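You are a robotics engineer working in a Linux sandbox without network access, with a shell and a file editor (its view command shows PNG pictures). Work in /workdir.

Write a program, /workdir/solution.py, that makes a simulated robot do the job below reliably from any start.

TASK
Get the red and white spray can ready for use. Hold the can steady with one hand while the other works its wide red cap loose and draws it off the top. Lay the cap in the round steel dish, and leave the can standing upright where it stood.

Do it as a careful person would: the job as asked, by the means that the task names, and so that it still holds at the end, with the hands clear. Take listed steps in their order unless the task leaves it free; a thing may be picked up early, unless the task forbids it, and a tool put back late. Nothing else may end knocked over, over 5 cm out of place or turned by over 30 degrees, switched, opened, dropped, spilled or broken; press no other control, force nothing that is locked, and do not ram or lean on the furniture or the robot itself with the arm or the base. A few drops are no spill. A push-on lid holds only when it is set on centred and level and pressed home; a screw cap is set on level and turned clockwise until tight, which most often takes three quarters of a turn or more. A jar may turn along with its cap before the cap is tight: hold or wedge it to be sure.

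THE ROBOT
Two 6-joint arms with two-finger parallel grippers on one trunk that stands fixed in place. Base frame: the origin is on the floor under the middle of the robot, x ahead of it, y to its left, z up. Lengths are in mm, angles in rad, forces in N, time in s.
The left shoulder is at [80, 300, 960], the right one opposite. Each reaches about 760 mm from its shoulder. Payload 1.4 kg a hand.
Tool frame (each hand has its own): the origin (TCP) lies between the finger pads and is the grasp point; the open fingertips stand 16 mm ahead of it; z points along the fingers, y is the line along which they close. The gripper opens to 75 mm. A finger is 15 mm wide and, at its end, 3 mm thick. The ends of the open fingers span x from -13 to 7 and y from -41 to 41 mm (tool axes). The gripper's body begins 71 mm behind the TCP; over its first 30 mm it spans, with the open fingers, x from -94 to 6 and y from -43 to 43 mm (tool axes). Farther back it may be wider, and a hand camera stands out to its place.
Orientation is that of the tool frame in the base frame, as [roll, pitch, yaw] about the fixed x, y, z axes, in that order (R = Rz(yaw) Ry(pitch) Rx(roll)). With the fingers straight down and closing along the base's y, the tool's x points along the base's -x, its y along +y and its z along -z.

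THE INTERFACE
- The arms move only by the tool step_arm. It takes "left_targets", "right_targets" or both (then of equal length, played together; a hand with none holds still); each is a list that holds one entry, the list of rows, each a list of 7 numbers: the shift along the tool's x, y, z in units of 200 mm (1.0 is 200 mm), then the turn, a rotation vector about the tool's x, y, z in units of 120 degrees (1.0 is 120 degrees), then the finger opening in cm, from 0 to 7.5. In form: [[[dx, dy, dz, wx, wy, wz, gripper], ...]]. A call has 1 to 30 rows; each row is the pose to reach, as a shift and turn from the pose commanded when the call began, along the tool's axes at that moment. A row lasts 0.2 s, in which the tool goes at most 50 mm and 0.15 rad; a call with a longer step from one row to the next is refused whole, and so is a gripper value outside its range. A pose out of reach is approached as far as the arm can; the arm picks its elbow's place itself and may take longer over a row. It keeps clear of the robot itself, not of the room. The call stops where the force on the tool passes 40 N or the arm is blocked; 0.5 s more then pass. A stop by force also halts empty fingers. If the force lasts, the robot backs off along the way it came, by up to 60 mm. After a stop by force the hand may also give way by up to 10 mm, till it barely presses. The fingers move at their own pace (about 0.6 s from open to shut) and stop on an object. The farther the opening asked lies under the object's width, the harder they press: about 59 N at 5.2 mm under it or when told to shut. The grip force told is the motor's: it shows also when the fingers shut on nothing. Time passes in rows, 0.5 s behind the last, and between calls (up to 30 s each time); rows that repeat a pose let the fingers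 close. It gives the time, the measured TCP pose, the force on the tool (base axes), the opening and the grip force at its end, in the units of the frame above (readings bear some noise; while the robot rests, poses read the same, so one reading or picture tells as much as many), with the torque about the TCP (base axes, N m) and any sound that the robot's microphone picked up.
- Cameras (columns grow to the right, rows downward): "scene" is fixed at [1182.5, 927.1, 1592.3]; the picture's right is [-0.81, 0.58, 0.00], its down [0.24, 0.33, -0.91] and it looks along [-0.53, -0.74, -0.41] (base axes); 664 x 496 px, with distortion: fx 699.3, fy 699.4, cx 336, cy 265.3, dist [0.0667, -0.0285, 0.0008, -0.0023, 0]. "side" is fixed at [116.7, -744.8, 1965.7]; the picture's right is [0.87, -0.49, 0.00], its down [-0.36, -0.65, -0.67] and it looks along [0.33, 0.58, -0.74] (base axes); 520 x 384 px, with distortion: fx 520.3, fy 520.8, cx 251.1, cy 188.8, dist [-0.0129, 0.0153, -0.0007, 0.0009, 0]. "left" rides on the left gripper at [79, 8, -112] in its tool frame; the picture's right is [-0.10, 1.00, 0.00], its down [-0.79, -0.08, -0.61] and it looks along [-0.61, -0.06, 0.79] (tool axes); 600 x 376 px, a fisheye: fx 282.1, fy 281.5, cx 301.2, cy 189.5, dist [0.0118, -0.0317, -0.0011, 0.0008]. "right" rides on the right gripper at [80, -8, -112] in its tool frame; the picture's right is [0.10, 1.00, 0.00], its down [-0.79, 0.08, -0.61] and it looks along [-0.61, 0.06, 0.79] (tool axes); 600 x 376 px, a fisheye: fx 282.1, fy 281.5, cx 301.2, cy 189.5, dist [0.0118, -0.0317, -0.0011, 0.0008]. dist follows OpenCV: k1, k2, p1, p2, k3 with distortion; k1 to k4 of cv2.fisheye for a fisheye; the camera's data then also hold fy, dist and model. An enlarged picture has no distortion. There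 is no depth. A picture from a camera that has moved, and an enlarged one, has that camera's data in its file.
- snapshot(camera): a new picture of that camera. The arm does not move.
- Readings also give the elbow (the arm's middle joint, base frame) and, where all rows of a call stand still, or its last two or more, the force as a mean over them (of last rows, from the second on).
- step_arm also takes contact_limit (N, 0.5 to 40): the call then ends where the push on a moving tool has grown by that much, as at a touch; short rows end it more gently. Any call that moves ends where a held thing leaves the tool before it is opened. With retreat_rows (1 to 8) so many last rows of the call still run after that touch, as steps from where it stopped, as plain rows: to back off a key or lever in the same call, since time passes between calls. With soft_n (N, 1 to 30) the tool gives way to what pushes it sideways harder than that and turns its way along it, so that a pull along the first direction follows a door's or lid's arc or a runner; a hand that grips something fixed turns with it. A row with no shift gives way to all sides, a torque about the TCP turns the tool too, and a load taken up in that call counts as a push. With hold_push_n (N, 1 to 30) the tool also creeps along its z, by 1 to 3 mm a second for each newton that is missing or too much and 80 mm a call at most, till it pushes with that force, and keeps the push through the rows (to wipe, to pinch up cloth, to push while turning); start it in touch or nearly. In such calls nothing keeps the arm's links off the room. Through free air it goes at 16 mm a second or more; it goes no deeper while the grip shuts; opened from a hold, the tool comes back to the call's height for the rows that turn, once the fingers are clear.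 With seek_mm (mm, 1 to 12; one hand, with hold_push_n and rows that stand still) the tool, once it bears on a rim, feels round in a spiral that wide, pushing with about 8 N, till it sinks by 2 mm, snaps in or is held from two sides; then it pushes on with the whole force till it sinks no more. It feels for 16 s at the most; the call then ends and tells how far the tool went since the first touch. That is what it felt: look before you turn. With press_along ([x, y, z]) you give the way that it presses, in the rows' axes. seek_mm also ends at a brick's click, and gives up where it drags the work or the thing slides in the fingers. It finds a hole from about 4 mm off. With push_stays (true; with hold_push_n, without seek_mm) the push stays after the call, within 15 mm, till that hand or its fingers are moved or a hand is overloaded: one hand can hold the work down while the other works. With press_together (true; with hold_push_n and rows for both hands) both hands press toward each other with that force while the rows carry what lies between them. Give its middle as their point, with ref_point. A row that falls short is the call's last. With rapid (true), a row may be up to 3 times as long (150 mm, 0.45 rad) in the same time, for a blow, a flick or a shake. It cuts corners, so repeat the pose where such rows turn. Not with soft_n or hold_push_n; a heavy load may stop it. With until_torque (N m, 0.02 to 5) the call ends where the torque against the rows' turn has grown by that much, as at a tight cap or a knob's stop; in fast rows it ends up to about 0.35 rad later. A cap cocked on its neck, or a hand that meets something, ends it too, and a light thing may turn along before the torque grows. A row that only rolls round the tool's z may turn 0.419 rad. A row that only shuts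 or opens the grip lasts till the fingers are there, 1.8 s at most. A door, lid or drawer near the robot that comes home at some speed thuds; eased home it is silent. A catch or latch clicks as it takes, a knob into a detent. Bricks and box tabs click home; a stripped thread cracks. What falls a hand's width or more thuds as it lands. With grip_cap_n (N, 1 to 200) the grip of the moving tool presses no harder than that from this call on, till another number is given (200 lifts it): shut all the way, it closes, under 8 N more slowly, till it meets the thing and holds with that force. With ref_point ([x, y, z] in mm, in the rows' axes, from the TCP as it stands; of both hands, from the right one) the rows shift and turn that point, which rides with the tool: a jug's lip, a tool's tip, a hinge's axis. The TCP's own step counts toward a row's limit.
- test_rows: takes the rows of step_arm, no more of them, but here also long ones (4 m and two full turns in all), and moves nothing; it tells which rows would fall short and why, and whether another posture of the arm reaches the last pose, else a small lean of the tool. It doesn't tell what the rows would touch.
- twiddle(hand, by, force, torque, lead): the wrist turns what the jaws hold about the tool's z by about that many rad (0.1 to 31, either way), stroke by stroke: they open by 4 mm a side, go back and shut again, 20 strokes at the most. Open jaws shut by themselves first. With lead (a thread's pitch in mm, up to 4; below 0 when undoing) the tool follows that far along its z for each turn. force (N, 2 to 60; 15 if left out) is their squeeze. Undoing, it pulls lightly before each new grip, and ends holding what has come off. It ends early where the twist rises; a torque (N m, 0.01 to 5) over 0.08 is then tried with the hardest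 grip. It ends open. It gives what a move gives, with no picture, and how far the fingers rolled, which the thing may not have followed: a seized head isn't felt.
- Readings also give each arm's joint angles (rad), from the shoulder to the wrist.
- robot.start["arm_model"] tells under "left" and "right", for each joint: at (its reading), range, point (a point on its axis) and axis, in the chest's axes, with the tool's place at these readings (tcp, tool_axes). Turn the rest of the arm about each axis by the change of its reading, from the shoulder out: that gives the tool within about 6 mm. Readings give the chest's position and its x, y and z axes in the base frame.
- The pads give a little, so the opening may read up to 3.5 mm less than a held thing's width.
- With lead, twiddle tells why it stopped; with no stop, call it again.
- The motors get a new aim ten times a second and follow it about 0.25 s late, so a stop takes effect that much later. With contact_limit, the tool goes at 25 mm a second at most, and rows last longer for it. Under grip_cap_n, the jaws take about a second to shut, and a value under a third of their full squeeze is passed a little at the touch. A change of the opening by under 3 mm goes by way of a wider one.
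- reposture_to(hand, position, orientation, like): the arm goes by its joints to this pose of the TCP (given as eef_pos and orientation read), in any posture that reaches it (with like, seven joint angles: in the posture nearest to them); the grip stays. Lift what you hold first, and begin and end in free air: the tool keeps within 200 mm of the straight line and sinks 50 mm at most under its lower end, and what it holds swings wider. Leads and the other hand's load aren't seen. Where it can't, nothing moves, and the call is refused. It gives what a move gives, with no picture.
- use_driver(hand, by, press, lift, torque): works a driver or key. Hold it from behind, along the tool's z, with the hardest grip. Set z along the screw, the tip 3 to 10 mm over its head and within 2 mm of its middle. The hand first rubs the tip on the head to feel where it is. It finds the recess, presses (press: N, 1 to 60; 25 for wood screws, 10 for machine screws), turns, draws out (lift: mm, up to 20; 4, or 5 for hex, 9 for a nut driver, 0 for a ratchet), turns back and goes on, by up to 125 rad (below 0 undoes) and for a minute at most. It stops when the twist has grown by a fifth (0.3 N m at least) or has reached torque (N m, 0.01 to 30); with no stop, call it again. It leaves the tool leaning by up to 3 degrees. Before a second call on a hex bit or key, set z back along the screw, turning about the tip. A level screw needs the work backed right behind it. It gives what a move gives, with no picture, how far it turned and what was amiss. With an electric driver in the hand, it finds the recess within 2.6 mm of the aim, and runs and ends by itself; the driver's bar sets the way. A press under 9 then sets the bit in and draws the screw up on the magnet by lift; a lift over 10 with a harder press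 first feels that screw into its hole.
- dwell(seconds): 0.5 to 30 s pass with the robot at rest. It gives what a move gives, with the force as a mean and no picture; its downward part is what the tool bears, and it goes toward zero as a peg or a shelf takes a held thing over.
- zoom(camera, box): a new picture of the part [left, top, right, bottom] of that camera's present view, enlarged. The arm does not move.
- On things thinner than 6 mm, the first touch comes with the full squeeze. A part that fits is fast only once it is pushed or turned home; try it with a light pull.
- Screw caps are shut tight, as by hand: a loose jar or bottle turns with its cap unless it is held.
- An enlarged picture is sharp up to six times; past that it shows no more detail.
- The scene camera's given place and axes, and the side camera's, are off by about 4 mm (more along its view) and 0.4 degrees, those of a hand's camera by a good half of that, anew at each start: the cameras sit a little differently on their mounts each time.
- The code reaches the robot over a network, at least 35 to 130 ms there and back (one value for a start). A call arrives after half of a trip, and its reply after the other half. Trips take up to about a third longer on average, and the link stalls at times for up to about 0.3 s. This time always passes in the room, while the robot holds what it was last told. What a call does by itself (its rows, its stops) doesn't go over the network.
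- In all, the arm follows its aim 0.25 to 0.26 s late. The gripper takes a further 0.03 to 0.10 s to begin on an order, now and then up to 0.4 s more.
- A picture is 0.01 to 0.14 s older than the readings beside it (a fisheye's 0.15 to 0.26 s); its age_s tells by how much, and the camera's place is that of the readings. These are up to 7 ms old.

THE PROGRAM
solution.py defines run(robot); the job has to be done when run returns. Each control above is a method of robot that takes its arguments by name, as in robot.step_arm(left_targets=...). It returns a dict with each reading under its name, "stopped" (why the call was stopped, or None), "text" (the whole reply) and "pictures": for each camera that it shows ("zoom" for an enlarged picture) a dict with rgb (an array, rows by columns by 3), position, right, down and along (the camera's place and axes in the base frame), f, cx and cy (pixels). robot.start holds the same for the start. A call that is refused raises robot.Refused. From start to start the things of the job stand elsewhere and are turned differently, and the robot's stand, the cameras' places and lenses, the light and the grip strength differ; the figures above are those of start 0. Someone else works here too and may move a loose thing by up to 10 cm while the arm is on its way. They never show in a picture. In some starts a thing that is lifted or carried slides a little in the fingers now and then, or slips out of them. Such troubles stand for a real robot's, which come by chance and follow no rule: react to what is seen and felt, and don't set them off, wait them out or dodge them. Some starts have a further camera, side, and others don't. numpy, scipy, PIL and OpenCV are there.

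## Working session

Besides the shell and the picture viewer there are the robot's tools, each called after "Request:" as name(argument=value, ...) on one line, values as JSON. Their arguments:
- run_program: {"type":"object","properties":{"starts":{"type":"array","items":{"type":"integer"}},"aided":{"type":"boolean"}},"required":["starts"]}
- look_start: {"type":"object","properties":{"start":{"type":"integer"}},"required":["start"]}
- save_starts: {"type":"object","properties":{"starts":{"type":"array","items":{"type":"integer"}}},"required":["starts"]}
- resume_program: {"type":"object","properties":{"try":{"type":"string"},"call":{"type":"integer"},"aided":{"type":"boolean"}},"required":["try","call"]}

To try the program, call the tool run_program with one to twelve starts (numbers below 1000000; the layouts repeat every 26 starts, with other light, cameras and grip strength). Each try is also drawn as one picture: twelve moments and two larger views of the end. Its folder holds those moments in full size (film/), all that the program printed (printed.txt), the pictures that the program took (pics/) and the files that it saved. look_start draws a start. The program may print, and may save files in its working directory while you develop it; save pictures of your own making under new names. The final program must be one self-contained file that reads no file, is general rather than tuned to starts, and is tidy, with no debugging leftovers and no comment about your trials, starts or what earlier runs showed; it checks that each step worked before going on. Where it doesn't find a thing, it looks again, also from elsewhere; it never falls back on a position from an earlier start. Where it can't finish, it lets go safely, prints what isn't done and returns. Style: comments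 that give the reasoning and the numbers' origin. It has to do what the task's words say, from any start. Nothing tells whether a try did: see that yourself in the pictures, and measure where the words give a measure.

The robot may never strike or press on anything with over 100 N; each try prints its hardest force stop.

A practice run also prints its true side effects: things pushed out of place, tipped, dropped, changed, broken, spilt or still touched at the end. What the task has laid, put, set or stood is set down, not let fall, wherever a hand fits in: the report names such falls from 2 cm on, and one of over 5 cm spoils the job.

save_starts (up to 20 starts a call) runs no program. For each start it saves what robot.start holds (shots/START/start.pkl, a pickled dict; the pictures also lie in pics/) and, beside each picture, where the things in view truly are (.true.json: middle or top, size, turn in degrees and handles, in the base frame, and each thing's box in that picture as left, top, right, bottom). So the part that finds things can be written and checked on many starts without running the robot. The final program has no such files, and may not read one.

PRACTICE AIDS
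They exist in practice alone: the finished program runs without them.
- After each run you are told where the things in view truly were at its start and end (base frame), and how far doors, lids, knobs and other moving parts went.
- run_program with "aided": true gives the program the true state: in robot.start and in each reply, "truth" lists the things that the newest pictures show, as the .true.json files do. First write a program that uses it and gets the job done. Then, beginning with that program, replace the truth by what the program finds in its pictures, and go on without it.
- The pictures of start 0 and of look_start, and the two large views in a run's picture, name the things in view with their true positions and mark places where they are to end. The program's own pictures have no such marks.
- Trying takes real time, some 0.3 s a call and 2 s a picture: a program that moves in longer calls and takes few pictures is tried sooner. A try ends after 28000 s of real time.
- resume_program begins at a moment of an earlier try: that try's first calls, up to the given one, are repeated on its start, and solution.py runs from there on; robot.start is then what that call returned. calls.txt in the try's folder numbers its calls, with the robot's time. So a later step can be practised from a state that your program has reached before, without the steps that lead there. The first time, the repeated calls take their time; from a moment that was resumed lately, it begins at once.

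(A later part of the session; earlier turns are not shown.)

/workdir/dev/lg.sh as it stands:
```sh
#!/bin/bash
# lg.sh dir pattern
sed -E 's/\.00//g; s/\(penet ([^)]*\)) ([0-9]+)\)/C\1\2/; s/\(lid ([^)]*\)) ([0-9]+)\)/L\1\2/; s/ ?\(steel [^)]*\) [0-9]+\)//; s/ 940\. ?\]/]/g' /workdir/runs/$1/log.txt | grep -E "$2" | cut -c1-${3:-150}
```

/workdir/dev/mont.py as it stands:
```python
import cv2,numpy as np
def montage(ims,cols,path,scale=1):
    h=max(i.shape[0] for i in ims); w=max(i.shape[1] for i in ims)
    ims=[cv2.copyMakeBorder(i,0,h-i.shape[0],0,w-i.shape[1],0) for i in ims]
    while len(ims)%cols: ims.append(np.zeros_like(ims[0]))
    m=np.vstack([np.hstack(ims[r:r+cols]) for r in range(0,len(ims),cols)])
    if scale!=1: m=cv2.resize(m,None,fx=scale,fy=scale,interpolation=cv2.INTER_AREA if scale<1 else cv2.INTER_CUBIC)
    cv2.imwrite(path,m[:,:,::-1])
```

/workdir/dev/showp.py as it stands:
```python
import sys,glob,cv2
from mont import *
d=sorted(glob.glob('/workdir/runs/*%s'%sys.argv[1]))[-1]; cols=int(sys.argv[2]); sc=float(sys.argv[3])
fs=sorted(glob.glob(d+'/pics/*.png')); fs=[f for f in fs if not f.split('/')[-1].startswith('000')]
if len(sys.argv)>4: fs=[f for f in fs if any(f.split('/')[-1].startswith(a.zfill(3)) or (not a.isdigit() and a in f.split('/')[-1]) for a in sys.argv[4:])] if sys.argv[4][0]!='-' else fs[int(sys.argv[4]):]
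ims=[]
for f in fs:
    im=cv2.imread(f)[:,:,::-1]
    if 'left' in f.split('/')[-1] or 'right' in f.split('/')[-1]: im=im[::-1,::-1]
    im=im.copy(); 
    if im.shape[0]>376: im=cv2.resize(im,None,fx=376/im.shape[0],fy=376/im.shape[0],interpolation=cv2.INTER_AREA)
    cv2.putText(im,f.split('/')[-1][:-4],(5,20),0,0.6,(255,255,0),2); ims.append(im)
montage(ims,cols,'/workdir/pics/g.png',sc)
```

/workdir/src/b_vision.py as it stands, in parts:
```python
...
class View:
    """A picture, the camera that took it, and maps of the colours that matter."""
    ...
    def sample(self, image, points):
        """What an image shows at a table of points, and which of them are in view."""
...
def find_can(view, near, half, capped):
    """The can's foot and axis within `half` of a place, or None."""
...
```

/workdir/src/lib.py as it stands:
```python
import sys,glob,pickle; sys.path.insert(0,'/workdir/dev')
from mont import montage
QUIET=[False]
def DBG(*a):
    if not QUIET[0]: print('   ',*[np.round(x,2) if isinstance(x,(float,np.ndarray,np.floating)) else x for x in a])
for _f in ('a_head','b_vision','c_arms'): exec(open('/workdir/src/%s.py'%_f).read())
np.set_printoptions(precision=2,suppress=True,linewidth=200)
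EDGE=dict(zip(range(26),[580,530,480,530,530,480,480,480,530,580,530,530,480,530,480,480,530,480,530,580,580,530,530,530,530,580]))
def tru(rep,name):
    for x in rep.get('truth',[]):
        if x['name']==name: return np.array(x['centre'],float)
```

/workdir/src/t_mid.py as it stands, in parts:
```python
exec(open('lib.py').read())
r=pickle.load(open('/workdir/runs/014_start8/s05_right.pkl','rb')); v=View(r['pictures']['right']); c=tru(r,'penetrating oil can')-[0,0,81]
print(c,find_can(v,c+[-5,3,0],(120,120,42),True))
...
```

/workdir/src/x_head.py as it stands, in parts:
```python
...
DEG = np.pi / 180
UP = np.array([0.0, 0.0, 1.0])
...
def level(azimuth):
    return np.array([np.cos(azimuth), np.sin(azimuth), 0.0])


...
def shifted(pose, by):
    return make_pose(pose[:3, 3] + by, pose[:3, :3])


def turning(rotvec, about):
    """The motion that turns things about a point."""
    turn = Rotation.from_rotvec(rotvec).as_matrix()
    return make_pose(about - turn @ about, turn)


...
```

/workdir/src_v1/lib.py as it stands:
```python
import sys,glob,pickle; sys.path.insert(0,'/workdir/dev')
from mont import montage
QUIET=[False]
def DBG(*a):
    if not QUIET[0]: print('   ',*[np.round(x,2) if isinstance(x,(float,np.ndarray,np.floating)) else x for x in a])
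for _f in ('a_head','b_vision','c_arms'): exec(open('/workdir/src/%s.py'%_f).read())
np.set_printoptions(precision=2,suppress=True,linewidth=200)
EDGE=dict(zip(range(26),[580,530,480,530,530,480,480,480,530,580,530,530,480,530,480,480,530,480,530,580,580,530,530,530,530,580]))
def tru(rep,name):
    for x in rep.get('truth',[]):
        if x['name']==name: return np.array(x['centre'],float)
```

```bash
cd /workdir/dev; ./lg.sh 017_start40 '.' 170 | sed -n '/^jaws t64/,$p' | head -16; python3 showp.py 017_start40 2 1.1 -2; python3 - <<'EOF'
import cv2,numpy as np
a=cv2.imread('/workdir/pics/g.png'); b=cv2.imread('/workdir/runs/017_start40/film.png')[600:1000,:640]
b=np.pad(b,((0,a.shape[0]-400),(0,0),(0,0))); cv2.imwrite('/workdir/pics/g.png',np.hstack([a,b]))
EOF
```

```text
jaws t64 r [529. -167.1 978. ] [29.9 9.9 -0.1] w63.8 F[-1 1 1] lead[-1 0 -6]
move t68 l [440.5 -60.1 1119.9] [-49.4 20.5 -0.6] w75.0 F[-6 5 -3] lead[1 -8 -1] -> [442.8 -69.6 1118. ] [-50. 20. -0.]
snap 14 left (C(512 -171 1021)0 L(512 -171 1093)0)
can 0.73 0.71 [520.93 -182.28 967.34] [-0.07 0.03 1. ] [532.38 -205.19 970. ]
can 0.68 0.75 [523.56 -185.08 968.14] [-0.08 0.04 1. ] [514.38 -181.19 964. ]
can 0.49 0.78 [523.73 -185.27 968.14] [-0.08 0.04 1. ] [490.38 -157.19 964. ]
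sight t68 l [455.6 -50.1 1102.6] [-50.2 25.1 -2.8] w75.0 F[-6 5 -3] lead[1 -8 -1] [526.38 -169.19] [15.2 18.13 8.19] [0.65 4.66 -1.87]
move t74 l [507.9 -147.6 1102. ] [-49.8 8.9 -0. ] w74.8 F[-8 12 6] lead[4 -13 -21] -> [507.1 -146.2 1098. ] [-50. 10. 0.]
snap 15 left (C(529 -225 1022)2 L(530 -227 1094)2)
can 0.47 0.60 [536.92 -219.47 945.47] [0.04 -0.04 1. ] [544.38 -223.19 946. ]
can 0.36 0.58 [537.77 -220.28 945.71] [0.03 -0.03 1. ] [520.38 -205.19 946. ]
can 0.33 0.58 [537.29 -219.87 945.56] [0.04 -0.04 1. ] [544.38 -181.19]
can 0.33 0.56 [576.95 -266.14 958.18] [0.09 -0.1 0.99] [574.38 -223.19 952. ]
sight t74 l [491.6 -91.6 1092.6] [-49.8 5.9 0.2] w74.8 F[-8 12 6] lead[4 -13 -21] [526.38 -169.19] [29.37 41.86 -44.05] [0.57 1.65 -1.62]
!! None (left hand out of reach, approached as far as the arm can: row 2 (row 2: the arm would meet the other arm; short by 11.0 mm and 0.017 rad))
!! None (left hand out of reach, approached as far as the arm can: row 1 (row 1: the arm would meet the other arm; short by 14.0 mm and 0.0 rad))
```

View /workdir/pics/g.png

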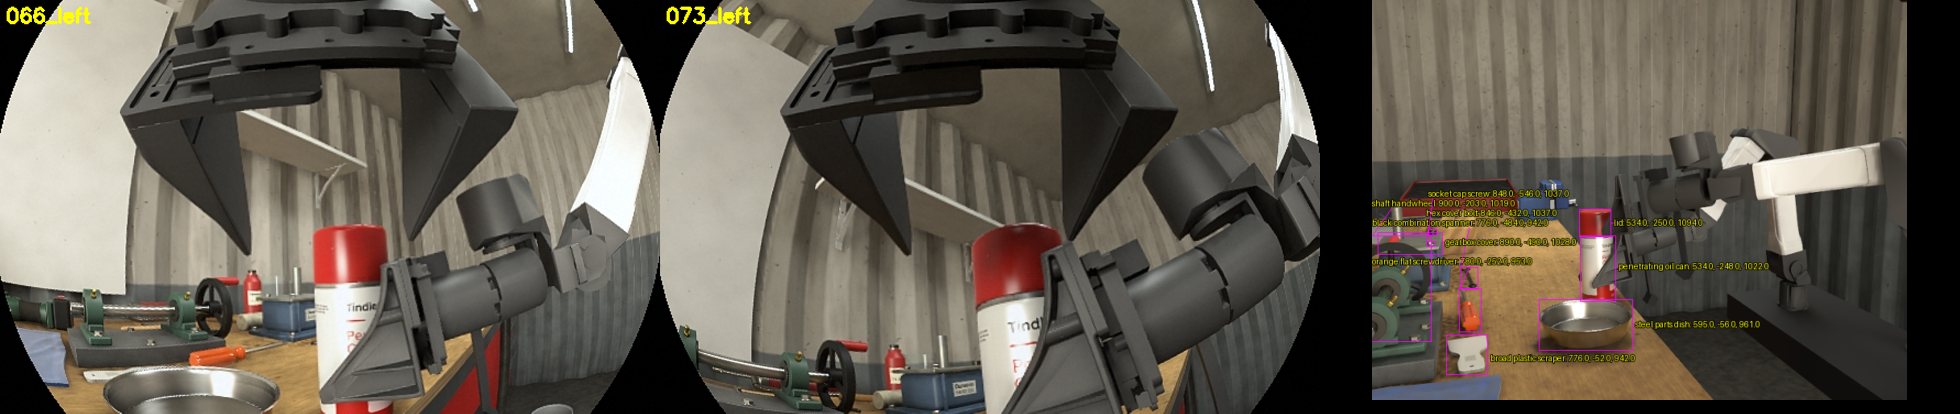

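```bash
cd /workdir/src && cat > t_horn.py <<'EOF'
exec(open('lib.py').read()); QUIET[0]=True
ims=[]
for f,az in [('017_start40/s14',30),('017_start8/s14',30),('017_start26/s14',40),('017_start38/s14',40),('017_start42/s14',30),('014_start1/s14',30)]:
    r=pickle.load(open('/workdir/runs/%s_left.pkl'%f,'rb')); v=View(r['pictures']['left']); c=tru(r,'penetrating oil can')-[0,0,81]
    foot,axis=find_can(v,c,(54,54,54),True); M=turning(np.cross(axis,UP),foot); v.pose=shifted(M@v.pose,c-foot)
    L=[l for l in open('/workdir/runs/%s/log.txt'%f.split('/')[0]) if l.startswith('jaws') and ' r ' in l and ' 97' in l][0]; az=float(L.split('[')[2].split()[0])
    a=level(az*DEG); s=np.cross(UP,a)
    hs=np.arange(190,0,-1/3); ws=np.arange(40,-130,-1/3)
    P=c+hs[:,None,None]*UP+ws[None,:,None]*a+42*s
    im=v.sample(np.asarray(r['pictures']['left']['rgb']),P)[0].copy(); im=(255*(im/255.)**0.7).astype(np.uint8)
    for h in range(10,190,10):
        y=int((190-h)*3); cv2.line(im,(0,y),(510 if h%50==0 else 12,y),(0,255,0),1); cv2.putText(im,str(h),(14,y+4),0,0.4,(0,255,0),1)
    for w in range(0,-130,-10): x=int((40-w)*3); cv2.line(im,(x,0),(x,570 if w%50==0 else 12),(0,255,0),1)
    ims.append(im[:520,60:470].copy()); print(f,az,(foot-c).round(),axis)
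montage(ims,6,'/workdir/pics/g.png',0.8)
EOF
python3 t_horn.py
```

```text
017_start40/s14 29.9 [ 12. -14.  28.] [-0.08  0.04  1.  ]
017_start8/s14 30.0 [4. 5. 4.] [-0.04 -0.04  1.  ]
017_start26/s14 30.0 [-5. -6.  5.] [0.   0.02 1.  ]
017_start38/s14 30.0 [ 9. -0. 12.] [-0.05 -0.    1.  ]
017_start42/s14 30.1 [12.  3.  4.] [-0.06 -0.05  1.  ]
014_start1/s14 29.9 [ -5.   0. -14.] [ 0.05 -0.03  1.  ]
```

View /workdir/pics/g.png

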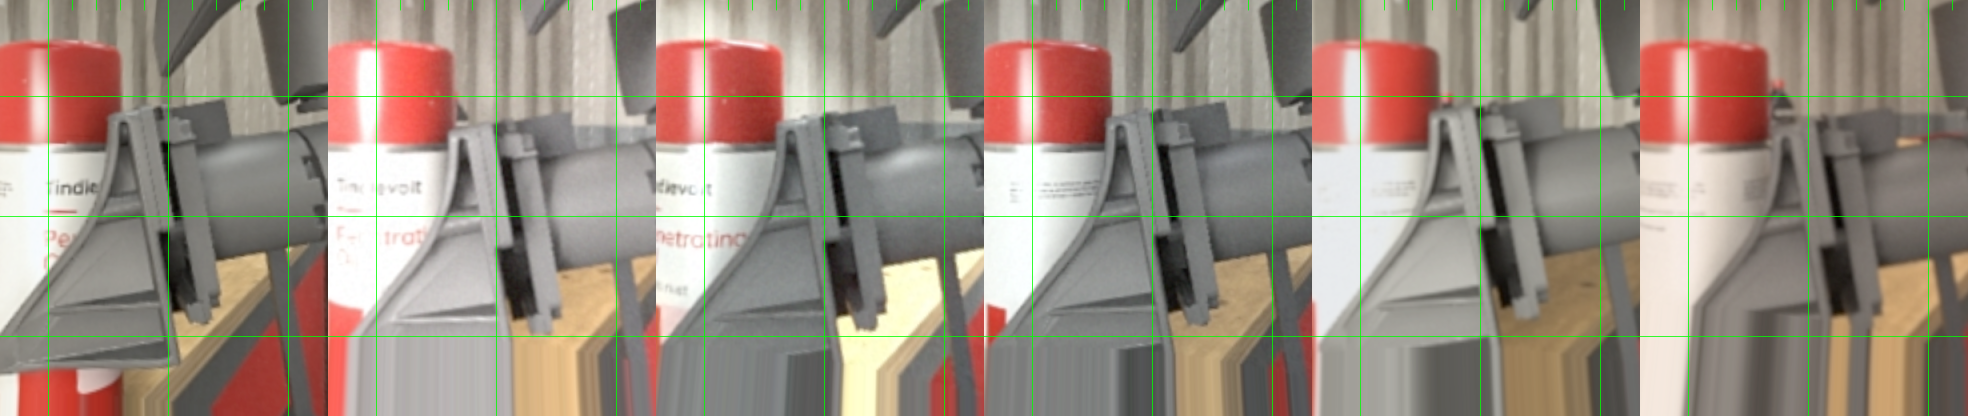

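```bash
cd /workdir/src; cat mk.sh; wc -l *.py; cat a_head.py; cat b_vision.py
```

```text
#!/bin/bash
cd /workdir/src; cat a_head.py b_vision.py c_arms.py ${1:-d_job.py} dbg.py > ../solution.py
   81 a_head.py
  328 b_vision.py
  164 c_arms.py
  459 d_job.py
   31 dbg.py
   11 lib.py
   10 t_bare.py
   14 t_bare0.py
   12 t_dish.py
   15 t_horn.py
    6 t_mid.py
   16 t_over.py
   12 t_plan.py
   13 x_dip.py
  247 x_head.py
   13 x_over.py
   16 x_pull.py
 1448 total
"""Draw the cap off the spray can, lay it in the steel dish, leave the can where it stood.

The right hand holds the can and the left hand takes the cap. The arms cannot reach down on
the can from above, so both come in nearly level. The fingers are tall plates, and the two
hands clear each other only when the right one grips near the can's foot. Its camera then hangs
lower than the bench top, which is possible only near the front edge. A can that stands farther
in, or beyond the left hand's reach, is therefore set at the edge first and put back afterwards.

Lengths are in mm and angles in rad, in the base frame. A pose is a 4 x 4 matrix.
"""
import cv2
import numpy as np
from scipy.ndimage import maximum_filter1d
from scipy.spatial.transform import Rotation

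DEG = np.pi / 180
UP = np.array([0.0, 0.0, 1.0])

# The workplace, as measured. Heights of things count from the bench top.
BENCH = 940.0
BENCH_THICKNESS = 22.0
CAN_RADIUS = 32.5
CAP_BOTTOM, CAP_TOP = 130.0, 175.0
DISH_RADIUS, DISH_RIM = 74.0, 42.0
DISH_FLOOR_RADIUS, DISH_FLOOR = 62.0, 14.0


class Trouble(Exception):
    """A step did not work."""


def unit(v):
    return v / np.linalg.norm(v, axis=-1, keepdims=True)


def distance(a, b):
    """Seen from above."""
    return np.hypot(a[0] - b[0], a[1] - b[1])


def heading(v):
    return np.arctan2(v[1], v[0])


def level(azimuth):
    return np.array([np.cos(azimuth), np.sin(azimuth), 0.0])


def make_pose(position, axes):
    pose = np.eye(4)
    pose[:3, :3], pose[:3, 3] = axes, position
    return pose


def shifted(pose, by):
    return make_pose(pose[:3, 3] + by, pose[:3, :3])


def turning(rotvec, about):
    """The motion that turns things about a point."""
    turn = Rotation.from_rotvec(rotvec).as_matrix()
    return make_pose(about - turn @ about, turn)


def apply(pose, point):
    return pose[:3, :3] @ point + pose[:3, 3]


def facing(spot, azimuth, short, height, pitch):
    """A hand that points at a spot on the bench from `short` before it, its jaws side by side."""
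    z = level(azimuth) * np.cos(pitch) - UP * np.sin(pitch)
    y = np.cross(UP, level(azimuth))
    position = np.r_[spot[:2], BENCH + height] - short * level(azimuth)
    return make_pose(position, np.column_stack([np.cross(y, z), y, z]))


def grid(middle, half, step):
    """Points that fill a box."""
    ticks = [m + step * np.arange(-(h // step), h // step + 1) for m, h in zip(middle, half)]
    return np.stack(np.meshgrid(*ticks, indexing="ij"), -1).reshape(-1, 3)


# ---------------------------------------------------------------------------------------------
# Seeing
# ---------------------------------------------------------------------------------------------

class View:
    """A picture, the camera that took it, and maps of the colours that matter."""

    def __init__(self, picture):
        u, _, vt = np.linalg.svd(np.array([picture[k] for k in ("right", "down", "along")], float))
        self.pose = make_pose(picture["position"], (u @ vt).T)
        self.focal = np.array([picture["f"], picture.get("fy", picture["f"])])
        self.centre = np.array([picture["cx"], picture["cy"]]) - 0.5
        self.dist = picture.get("dist")
        self.fisheye = picture.get("model") == "fisheye"

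        self.rgb = cv2.GaussianBlur(np.asarray(picture["rgb"], np.float32), (0, 0), 0.7)
        r, g, b = np.moveaxis(self.rgb, -1, 0)
        top, low = self.rgb.max(-1), self.rgb.min(-1)
        # Wood falls evenly from red through green to blue (1 : 0.78 : 0.55); the paint drops at
        # once (1 : 0.26 : 0.26). So r - 2g + b is near zero on wood under any light.
        self.redness = np.minimum(r - g, r - 2 * g + b)
        self.red = np.clip((self.redness / (r + 15) - 0.2) / 0.3, 0, 1)
        self.pale = (np.clip((0.45 - (top - low) / (top + 1)) / 0.15, 0, 1)
                     * np.clip((top - 50) / 40, 0, 1))
        self.wood = np.clip(((r - b) / (r + 30) - 0.12) / 0.15, 0, 1) * (1 - self.red)

    @property
    def position(self):
        return self.pose[:3, 3]

    def project(self, points):
        """Pixels of points, and which of them lie in the picture."""
        x, y, z = np.moveaxis((points - self.position) @ self.pose[:3, :3], -1, 0)
        radius = np.maximum(np.hypot(x, y), 1e-9)
        angle = np.arctan2(radius, z)
        # The lens formulas hold only within the field of view.
        ahead = angle < (1.05 if self.fisheye else 0.85)
        if self.fisheye:
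            gain = angle * np.polyval([*self.dist[::-1], 1], angle ** 2) / radius
            a, b = x * gain, y * gain
        else:
            z = np.where(ahead, z, 1e9)
            a, b = x / z, y / z
            if self.dist is not None:
                k1, k2, p1, p2, k3 = self.dist
                r2 = a * a + b * b
                gain = np.polyval([k3, k2, k1, 1], r2)
                a, b = (a * gain + 2 * p1 * a * b + p2 * (r2 + 2 * a * a),
                        b * gain + p1 * (r2 + 2 * b * b) + 2 * p2 * a * b)
        pixels = np.stack([a, b], -1) * self.focal + self.centre
        inside = ((pixels >= 0) & (pixels <= np.array(self.rgb.shape[1::-1]) - 1)).all(-1)
        return pixels, ahead & inside

    def sample(self, image, points):
        """What an image shows at a table of points, and which of them are in view."""
        pixels, seen = self.project(points)
        pixels = pixels.astype(np.float32)
        # cv2.remap takes fewer than 32768 rows at a time.
        parts = [cv2.remap(image, pixels[i:i + 30000], None, cv2.INTER_LINEAR,
                           borderMode=cv2.BORDER_REPLICATE) for i in range(0, len(pixels), 30000)]
        return np.concatenate(parts), seen

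    def share(self, image, feet, angles, heights, radius, unseen=0.0):
        """Mean of an image over a patch of an upright cylinder, for each foot point.

        The angles, in degrees, count from the side that faces the camera.
        """
        front = unit((self.position - feet) * [1, 1, 0])[:, None]
        angle, height = (m.reshape(1, -1, 1) for m in np.meshgrid(np.radians(angles), heights))
        around = np.cos(angle) * front + np.sin(angle) * np.cross(UP, front)
        value, seen = self.sample(image, feet[:, None] + radius * around + height * UP)
        return np.where(seen, value, unseen).mean(1)


def can_likeness(view, feet, capped):
    """For each foot point, 0 to 1: a white body, with red just where the can has it.

    The red is that of the cap or, once it is off, of the band round the label's foot.
    """
    heights, beyond = ([135, 152, 169], 184) if capped else ([7, 11], -6)
    red = view.share(view.red, feet, [-55, -25, 0, 25, 55], heights, 33, 0 if capped else 0.5)
    score = np.zeros(len(feet))
    feet = feet[red > 0.2]
    if len(feet):
        body = view.share(view.pale, feet, [-50, -20, 20, 50], [90, 108, 122], 33, unseen=0.3)
        wider = view.share(view.red, feet, [-90, 90], heights, 41)
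        longer = view.share(view.red, feet, [-30, 0, 30] + capped * [150, 180, 210], [beyond], 33)
        score[red > 0.2] = red[red > 0.2] * body * (1 - 0.6 * wider) * (1 - 0.3 * longer)
    return score


def can_outline(view, foot, axis, capped):
    """Points on the can's outline, their outward normals and weights, and which bound red."""
    offset = view.position - foot
    eye_height = offset @ axis
    reach = np.linalg.norm(offset - eye_height * axis)
    front = unit(offset - eye_height * axis)
    across = np.cross(axis, front)
    rows = []

    def sides(radius, heights, weight, red):
        for sign in (-1, 1):
            normal = radius / reach * front + sign * np.sqrt(1 - (radius / reach) ** 2) * across
            rows.extend((foot + radius * normal + h * axis, normal, weight, red) for h in heights)

    def arc(radius, height, middle, count, outward, weight, red):
        for angle in np.radians(middle + np.linspace(-60, 60, count)):
            radial = np.cos(angle) * front + np.sin(angle) * across
            point = foot + radius * radial + height * axis
            normal = unit(np.cross(point - view.position, np.cross(axis, radial)))
            rows.append((point, normal * np.sign(normal @ axis) * outward, weight, red))

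    def dome(radius, height, weight):
        sight = offset - height * axis
        near, sight = radius / np.linalg.norm(sight), unit(sight)
        for angle in np.radians([-62, -54, -46, -38, 38, 46, 54, 62]):
            outward = np.cos(angle) * np.cross(sight, across) + np.sin(angle) * across
            normal = near * sight + np.sqrt(1 - near ** 2) * outward
            rows.append((foot + height * axis + radius * normal, normal, weight, False))

    # The label runs from a red band 3.5 over the bench up to 125.5. Arcs weigh most, as they
    # alone tell the height and the lean.
    sides(CAN_RADIUS, np.linspace(18, 120, 18), 0.4, False)
    sides(CAN_RADIUS, (6, 9, 12), 0.8, True)
    arc(CAN_RADIUS, 3.5, 0, 9, -1, 2.0, True)
    if capped:      # the cap tapers from radius 32.8 to a rounded top of 30.5
        sides(32.6, np.linspace(134, 147, 4), 0.8, True)
        sides(32.2, np.linspace(151, 168, 5), 0.8, True)
        arc(32.8, CAP_BOTTOM, 0, 11, -1, 1.5, True)
        arc(30.5, CAP_TOP, 180 if eye_height > CAP_TOP else 0, 9, 1, 1.2, True)
    else:           # the steel shoulder is part of a ball
        arc(CAN_RADIUS, 125.5, 0, 11, 1, 1.2, False)
        dome(34.0, 115.5, 1.0)
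    return [np.array(column) for column in zip(*rows)]


def edge_profiles(view, points, normals, red, reach, pixel):
    """Across each outline point: offsets, edge strength, and how well red ends there."""
    step = max(pixel / 2, 0.25)
    count = int(np.ceil(reach / step)) + 2
    offsets = step * np.arange(-count, count + 1)
    lines = points[:, None] + normals[:, None] * offsets[:, None]
    colour, seen = view.sample(view.rgb, lines)
    redness, _ = view.sample(view.redness, lines)
    beyond, _ = view.sample(view.red, lines + normals[:, None] * (3 * pixel + 1))
    within, _ = view.sample(view.red, lines - normals[:, None] * (2 * pixel + 2))
    seen, beyond, within = seen[:, 2:-2], beyond[:, 2:-2], within[:, 2:-2]
    # Steps count relative to the brightness: a quarter of it, or 0.15 in redness, is a clear edge.
    bright = colour.max(-1)[:, 2:-2] + 30
    any_step = np.linalg.norm(colour[:, 4:] - colour[:, :-4], axis=-1) / (0.25 * bright)
    red_step = np.maximum(redness[:, :-4] - redness[:, 4:], 0) / (0.15 * bright)
    strength = np.where(red[:, None], red_step * (1 - 0.8 * beyond), any_step) * seen
    return offsets[2:-2], strength, (within - 1.5 * beyond) * seen * red[:, None], seen


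def best_change(offsets, strength, region, weights, slopes, prior, spread, pixel):
    """The change of pose that lays the outline on the most edges, by narrowing random search.

    Print on the label and things behind the can give many false edges, among which a plain
    descent would stick.
    """
    random = np.random.default_rng(0)
    step, span = offsets[1] - offsets[0], offsets[-1] / 5
    peaks = np.tanh(strength) * (strength >= maximum_filter1d(strength, 5, axis=1))
    # Draw changes in a measure in which one unit moves the outline by about 1 mm.
    metric = slopes.T @ slopes / len(slopes) + np.diag((3 / spread) ** 2)
    scale = np.linalg.cholesky(np.linalg.inv(metric)).T
    changes = np.vstack([np.zeros(5), random.normal(size=(6000, 5)) @ scale * span])
    for blur in np.geomspace(max(0.8 * span, pixel), max(0.7 * pixel, 0.4), 6):
        width = int(np.ceil(2 * blur / step))
        table = np.max([np.roll(peaks, k, 1) * np.exp(-0.5 * (k * step / blur) ** 2)
                        for k in range(-width, width + 1)], axis=0)
        table = (table + 0.7 * region) * weights[:, None]
        index = np.rint((changes @ slopes.T - offsets[0]) / step).astype(int)
        score = table[np.arange(len(table)), index.clip(0, len(offsets) - 1)].sum(1)
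        score -= 0.5 * (((changes - prior) / spread) ** 2).sum(1)
        best = changes[np.argsort(-score)[:60]]
        jitter = random.normal(size=(2400, 5)) @ scale * blur / 2
        changes = np.vstack([best, np.repeat(best, 40, 0) + jitter])
    return best[0]


def fit_can(view, guess, spread, capped):
    """The can's foot and axis, and the share of its outline that lies on edges.

    `spread` tells how far x, y, z and the two leans may be from an upright can at `guess`.
    """
    start = state = np.r_[guess, 0.0, 0.0]
    for reach in (30, 16, 8, 4, 3):
        foot, axis = state[:3], unit(np.r_[state[3:], 1])
        points, normals, weights, red = can_outline(view, foot, axis, capped)
        pixel = np.linalg.norm(points - view.position, axis=1).mean() / view.focal[0]
        offsets, strength, region, seen = edge_profiles(view, points, normals, red, reach, pixel)
        arms = points - foot
        slopes = np.c_[normals, normals[:, :2] * arms[:, 2:] - normals[:, 2:] * arms[:, :2]]
        prior = start - state
        change = best_change(offsets, strength, region, weights, slopes, prior, spread, pixel)
        base, state = state, state + change

    # Polish on the nearest edges, placed to a part of a pixel.
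    noise = max(0.6 * pixel, 0.4)
    rows = np.arange(len(points))
    peaks = strength * (strength >= maximum_filter1d(strength, 3, axis=1))
    for _ in range(3):
        nearness = np.exp(-0.5 * ((offsets - (slopes @ change)[:, None]) / (3 * noise)) ** 2)
        index = (peaks * nearness).argmax(1).clip(1, len(offsets) - 2)
        a, b, c = (strength[rows, index + k] for k in (-1, 0, 1))
        part = np.clip(0.5 * (a - c) / np.minimum(a - 2 * b + c, -1e-6), -1, 1)
        found = offsets[index] + part * (offsets[1] - offsets[0])
        miss = (found - slopes @ change) / (1.5 * noise)
        trust = (b > 0.25) * weights * np.tanh(b) / (noise * (1 + miss ** 2)) ** 2
        change = np.linalg.solve(slopes.T @ (slopes * trust[:, None]) + np.diag(spread ** -2.0),
                                 slopes.T @ (trust * found) + prior / spread ** 2)
    on_edge = (b > 0.25) & (abs(found - slopes @ change) < 2 * noise)
    state = base + change
    quality = on_edge.sum() / max(seen[:, len(offsets) // 2].sum(), len(points) / 2)
    return state[:3], unit(np.r_[state[3:], 1]), quality


def find_can(view, near, half, capped):
    """The can's foot and axis within `half` of a place, or None."""
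    feet = grid(near, half, 6)
    score = can_likeness(view, feet, capped)
    # The colours tell the distance poorly, so of like scores the nearest to the place comes first.
    score *= 1 - 0.1 * np.linalg.norm(feet - near, axis=1) / max(*half, 1)
    # A fixed camera is true enough to take the can as upright on the bench. A hand's is not.
    spread = np.array([30, 30, 30, 0.08, 0.08] if view.fisheye else [12, 12, 0.01, 1e-4, 1e-4])
    # A true fit has 0.65 to 1 of its outline on edges; a false one seldom over a half.
    found, best = None, 0.55
    for _ in range(4):
        if score.max() < 0.22 or best > 0.75:
            break
        guess = feet[score.argmax()]
        foot, axis, quality = fit_can(view, guess, spread, capped)
        DBG('can', score.max(), quality, foot, axis, guess)
        if quality > best:
            found, best = (foot, axis), quality
        score[np.linalg.norm(feet - guess, axis=1) < 30] = 0
    return found


def ring_scores(view, lines, xs, ys, height, radius, under_rim):
    """For each centre (x, y), -1 to 1: how well the picture's lines run along a level circle."""
    plane = np.stack(np.meshgrid(xs, ys, [height], indexing="ij"), -1)[:, :, 0]
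    direction, seen = view.sample(lines, plane)
    direction = (direction @ [1, 1j]) * seen
    along_x, along_y = np.gradient(view.project(plane)[0] @ [1, 1j])
    step, total, count = xs[1] - xs[0], 0.0, 0.0
    for angle in np.arange(48) * 2 * np.pi / 48:
        cos, sin = np.cos(angle), np.sin(angle)
        tangent = cos * along_y - sin * along_x
        match = -(direction * np.conj(tangent ** 2)).real / np.maximum(abs(tangent) ** 2, 1e-9)
        to_centre = np.array([[1, 0, -radius * sin / step], [0, 1, -radius * cos / step]])
        # A point inside the dish counts only if the line of sight clears the rim.
        radial = radius * np.array([cos, sin])
        rise = (view.position[:2] - plane[..., :2] - radial) / (view.position[2] - height)
        shown = np.linalg.norm(radial + under_rim * rise, axis=-1) <= DISH_RADIUS + 0.1
        total += shown * cv2.warpAffine(match.astype(np.float32), to_centre, match.shape[::-1])
        count += shown
    return total / np.maximum(count, 1)


def find_dish(view, near, half, lifts=(0,)):
    """The dish's foot and a score, by the circles of its rim and floor.

    Steel takes any colour from white to brown, so only its edges tell. `lifts` are the errors
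    of height to allow for.
    """
    shade = np.log(view.rgb + 25)
    gx, gy = (cv2.Sobel(shade, cv2.CV_32F, *order) / 8 for order in ((1, 0), (0, 1)))
    tensor = np.dstack([t.sum(2) for t in (gx * gx - gy * gy, 2 * gx * gy, gx * gx + gy * gy)])
    tensor = cv2.GaussianBlur(tensor, (0, 0), 1.0)
    # The doubled angle of the local gradient; it fades below 6 % a pixel, as in wood grain.
    lines = tensor[..., :2] / (tensor[..., 2:] + 0.06 ** 2)
    lines[cv2.dilate(view.red, np.ones((9, 9))) > 0.6] = 0     # the cap has a round rim too
    xs, ys = (near[k] + np.arange(-half[k] - DISH_RADIUS, half[k] + DISH_RADIUS, 2.5) for k in (0, 1))
    found = []
    for lift in lifts:
        base = BENCH + lift
        score = (0.7 * ring_scores(view, lines, xs, ys, base + DISH_RIM, DISH_RADIUS, 0)
                 + 0.3 * ring_scores(view, lines, xs, ys, base + DISH_FLOOR, DISH_FLOOR_RADIUS,
                                     DISH_RIM - DISH_FLOOR))
        i, j = np.unravel_index(score.argmax(), score.shape)
        found.append((np.array([xs[i], ys[j], base]), score[i, j]))
    DBG('dish', max(found, key=lambda item: item[1]))
    return max(found, key=lambda item: item[1])


def find_edge(view, foot):
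    """How far the bench's front edge lies before a point on it, and its slant; or None.

    The edge is the straight line where wood gives way to the dark below. Seen from the robot's
    side that is the lower edge of the bench top.
    """
    distance = np.arange(20.0, 320.0, 2.0)[:, None, None]
    sideways = np.arange(-220.0, 221.0, 8.0)[None, :, None]
    best, edge = 0.15, None
    for slant in np.arange(-9, 9.1, 1.0) * DEG:
        inward = level(slant)
        top = foot - distance * inward + sideways * np.cross(UP, inward)
        from_front = ((top - view.position) @ inward > 0)[..., None]
        rim = top - BENCH_THICKNESS * UP * from_front
        across = 3 * (inward + UP * from_front)
        inner, seen_inner = view.sample(view.wood, rim + across)
        outer, seen_outer = view.sample(view.wood, rim - across)
        surface = sum(view.sample(view.wood, top + d * inward)[0] for d in (8, 20, 40)) / 3
        score = ((inner - outer) * surface * seen_inner * seen_outer).mean(1)
        score = np.convolve(score, np.ones(3) / 3, "same")
        if score.max() > best:
            best, edge = score.max(), (distance.flat[score.argmax()], slant)
    DBG('edge', best, edge)
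    return edge



def cap_likeness(view, centres):
    """For each centre, 0 to 1: a red thing of the loose cap's size, whichever way it lies.

    Its outline is always between 23 (half its height) and 40 (half its diagonal) from the centre.
    """
    sight = unit(view.position - centres)[:, None]
    across = unit(np.cross(UP, sight))
    angle = (np.arange(12) * np.pi / 6)[None, :, None]
    ring = np.cos(angle) * across + np.sin(angle) * np.cross(sight, across)
    inner, middle, outer = (np.prod(view.sample(view.red, centres[:, None] + radius * ring), 0).mean(1)
                            for radius in (10, 22, 48))
    return inner * middle * (1 - outer)
```

```bash
cd /workdir/src; cat c_arms.py; cat dbg.py
```

```text
# ---------------------------------------------------------------------------------------------
# Moving
# ---------------------------------------------------------------------------------------------

OPEN, SHUT = 7.5, 0.0
# From the arm model: the wrist axes cross at this point of the tool frame, 74 beyond the end
# of the forearm; the shoulder's hinge is 20 off its upright axis; the two long links make 516.
WRIST = np.array([-44.0, 0.0, -166.0])
WRIST_LINK, SHOULDER_OFFSET, ARM_LENGTH = 74.0, 20.0, 516.0
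# N m per rad, fitted to how far the hand gives under a known pull: about 8 mm and 1 degree a N.
JOINT_STIFFNESS = {0: 80.0, 1: 80.0, 3: 80.0, 4: 40.0, 5: 10.0, 6: 10.0}
# Lower corners of the hand camera in the tool frame: the lowest part of a level hand.
CAMERA_CORNERS = np.array([[99.0, 0.0, -120.0], [85.0, 0.0, -102.0]])


class Hand:
    """One arm: where it is read to be, where it truly is, and where it was told to be."""

    def __init__(self, rig, name):
        self.rig, self.name = rig, name
        self.model = rig.robot.start["arm_model"][name]
        self.shoulder = np.array(self.model["point"][0]) * [1, 1, 0] + rig.reading["chest position"]
        self.error = np.eye(4)      # the true tool frame within the read one, learnt by looking
        self.aim = self.read_pose
        self.opening = OPEN

    @property
    def read_pose(self):
        axes = Rotation.from_euler("xyz", self.rig.reading[self.name + "_orientation"])
        return make_pose(self.rig.reading[self.name + "_eef_pos"], axes.as_matrix())

    @property
    def pose(self):
        return self.read_pose @ self.error

    @property
    def position(self):
        return self.pose[:3, 3]

    @property
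    def holds(self):
        """Can and cap are both 66 wide; the pads give up to 3.5."""
        return self.opening == SHUT and 58 < self.rig.reading[self.name + "_width"] < 70

    def correct(self, motion):
        """Learn that the hand truly is where `motion` takes the pose believed so far."""
        self.error = np.linalg.inv(self.read_pose) @ motion @ self.pose

    def slack(self, pose):
        """How much farther the arm could stretch at a pose; below zero it is out of reach."""
        pose = pose @ np.linalg.inv(self.error)
        wrist = apply(pose, WRIST) - self.shoulder
        outward = level(heading(wrist))
        link = unit(outward * (pose[:3, 2] @ outward) + UP * pose[2, 2])
        return ARM_LENGTH - np.linalg.norm(wrist - WRIST_LINK * link - SHOULDER_OFFSET * outward)

    def give(self):
        """Shift and turn of the aim that add 1 N upward at the TCP and no other load."""
        angles, chain, axes, points = self.rig.reading[self.name + "_joint angles"], np.eye(4), [], []
        for joint in JOINT_STIFFNESS:
            axis, point = (np.array(self.model[key][joint], float) for key in ("axis", "point"))
            axes.append(chain[:3, :3] @ axis)
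            points.append(apply(chain, point))
            chain = chain @ turning(axis * (angles[joint] - self.model["at"][joint]), point)
        levers = np.cross(axes, apply(chain, np.array(self.model["tcp"])) - np.array(points))
        turns = levers[:, 2] / 1000 / list(JOINT_STIFFNESS.values())
        return turns @ levers, turns @ np.array(axes)

    def loaded_aim(self, force, aim=None):
        """The aim at which a hand that cannot move bears upward with `force` more."""
        aim = self.aim if aim is None else aim
        shift, turn = self.give()
        return shifted(turning(force * turn, aim[:3, 3]) @ aim, force * shift)

    def move(self, target, speed=150.0, within=None):
        """Go straight to a true pose; with `within`, correct until the TCP is that near.

        The soft joints rest off their aim, so the aim is moved by what is still missing.
        """
        for attempt in range(5 if within else 1):
            now, wanted = self.read_pose, target @ np.linalg.inv(self.error)
            shift = wanted[:3, 3] - now[:3, 3]
            if attempt:
                miss = np.linalg.norm(shift)
                if miss < within:
                    break
                shift *= min(1, 15 / miss)      # a blocked hand shall not lean on anything
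            axes = wanted[:3, :3] @ now[:3, :3].T @ self.aim[:3, :3]
            self.rig.step({self: make_pose(self.aim[:3, 3] + shift, axes)}, speed)
        DBG('move', self, target)
        if within and np.linalg.norm(self.position - target[:3, 3]) > within + 7:
            raise Trouble(f"the {self.name} hand did not get to its place")

    def set_jaws(self, opening):
        self.opening = opening
        self.rig.step({self: self.aim}, rest=3)
        DBG('jaws', self)

    def grip(self):
        self.set_jaws(SHUT)
        if not self.holds:
            raise Trouble(f"the {self.name} hand's grip missed")

    def back_off(self, by):
        """Draw back level, the way the fingers came."""
        self.move(shifted(self.pose, -by * level(heading(self.pose[:3, 2]))), speed=60)

    def set_down(self, lowest, force):
        """Sink until what is below has taken `force`, or the TCP is down at `lowest`.

        The force is told by how far the aim has gone on without the hand.
        """
        per_newton, taken = self.give()[0][2], 0.0
        while taken < force and self.position[2] > lowest:
            before = self.position[2]
            self.rig.step({self: self.loaded_aim(-1)}, speed=40)
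            taken += 1 - (before - self.position[2]) / per_newton
            DBG('down', self, taken)


class Rig:
    """The robot: its newest readings, its hands and its cameras."""

    def __init__(self, robot):
        self.robot, self.reading = robot, robot.start
        self.left, self.right = Hand(self, "left"), Hand(self, "right")
        self.fixed_cameras = [c for c in ("side", "scene") if c in robot.start["pictures"]]

    def step(self, aims, speed=150.0, rest=1):
        """Take the hands' aims in a straight line to new ones."""
        changes = {}
        for hand, aim in aims.items():
            change = np.linalg.inv(hand.aim) @ aim
            changes[hand] = (change[:3, 3], Rotation.from_matrix(change[:3, :3]).as_rotvec())
        # A row lasts 0.2 s and may hold 50 mm and 0.15 rad; 0.12 rad leaves room for rounding.
        count = max(max(np.linalg.norm(shift) / (0.2 * speed), np.linalg.norm(turn) / 0.12)
                    for shift, turn in changes.values())
        count = int(np.clip(np.ceil(count), 1, 30 - rest))
        parts = [k / count for k in range(1, count + 1)] + [1.0] * rest
        targets = {hand.name + "_targets":
                   [[[*(part * shift / 200), *(part * turn / (120 * DEG)), hand.opening]
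                     for part in parts]] for hand, (shift, turn) in changes.items()}
        try:
            self.reading = self.robot.step_arm(**targets)
        except self.robot.Refused as refusal:
            raise Trouble(f"a move was refused ({refusal})") from refusal
        stopped = self.reading["stopped"]
        for hand, aim in aims.items():
            # Where a move fell short, the robot's next one starts from where the hand got to.
            fell_short = stopped or f"{hand.name} hand out of reach" in self.reading["text"]
            hand.aim = hand.read_pose if fell_short else aim
        if stopped:
            raise Trouble(f"a move was stopped ({stopped})")

    def view(self, hand):
        """A picture from a hand's camera, placed where the hand is believed to be."""
        view = View(self.robot.snapshot(camera=hand.name)["pictures"][hand.name])
        view.pose = hand.pose @ np.linalg.inv(hand.read_pose) @ view.pose
        return view

    def fixed_view(self, camera):
        return View(self.robot.snapshot(camera=camera)["pictures"][camera])


import pickle, traceback
_LOG=open('log.txt','w'); np.set_printoptions(precision=2,suppress=True,linewidth=200)
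def _ang(P):
    z=P[:3,2]; az=heading(z); p=-np.arcsin(z[2]); M=facing(np.zeros(3),az,0,0,p)[:3,:3].T@P[:3,:3]
    return np.round(np.array([az,p,np.arctan2(M[1,0],M[0,0])])/DEG,1)
def _f(x):
    if isinstance(x,Hand):
        r=x.rig.reading
        return 't%.0f %s %s %s w%.1f F%s lead%s'%(r['time'],x.name[0],np.round(x.position,1),_ang(x.pose),r[x.name+'_width'],np.round(r[x.name+'_ft_force']).astype(int),np.round(x.aim[:3,3]-x.read_pose[:3,3]).astype(int))
    if isinstance(x,np.ndarray) and x.shape==(4,4): return '-> %s %s'%(np.round(x[:3,3],1),_ang(x))
    if isinstance(x,(float,np.floating)): return '%.2f'%x
    if isinstance(x,(tuple,list)): return '('+' '.join(_f(y) for y in x)+')'
    return str(x)
def DBG(*a): print(' '.join(' '.join(_f(x) for x in a).split()).replace('[ ','['),file=_LOG,flush=True)
class _Spy:
    def __init__(s,r): s._r=r; s._k=0; s.start=r.start; s.Refused=r.Refused
    def step_arm(s,**kw):
        r=s._r.step_arm(**kw)
        x=[l for l in r['text'].split('\n') if 'sound' in l or 'short' in l or 'heard' in l]
        if r['stopped'] or x: DBG('!!',r['stopped'],x)
        return r
    def snapshot(s,**kw):
        r=s._r.snapshot(**kw); s._k+=1; pickle.dump(r,open('s%02d_%s.pkl'%(s._k,kw['camera']),'wb'))
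        DBG('snap',s._k,kw['camera'],[(x['name'][:5],x.get('centre'),x.get('tilt')) for x in r.get('truth',[]) if x['name'] in('lid','penetrating oil can','steel parts dish')])
        return r
    def __getattr__(s,n): return getattr(s._r,n)
_run=run
def run(robot):
    try: _run(_Spy(robot))
    except Exception: DBG(traceback.format_exc()); raise
```

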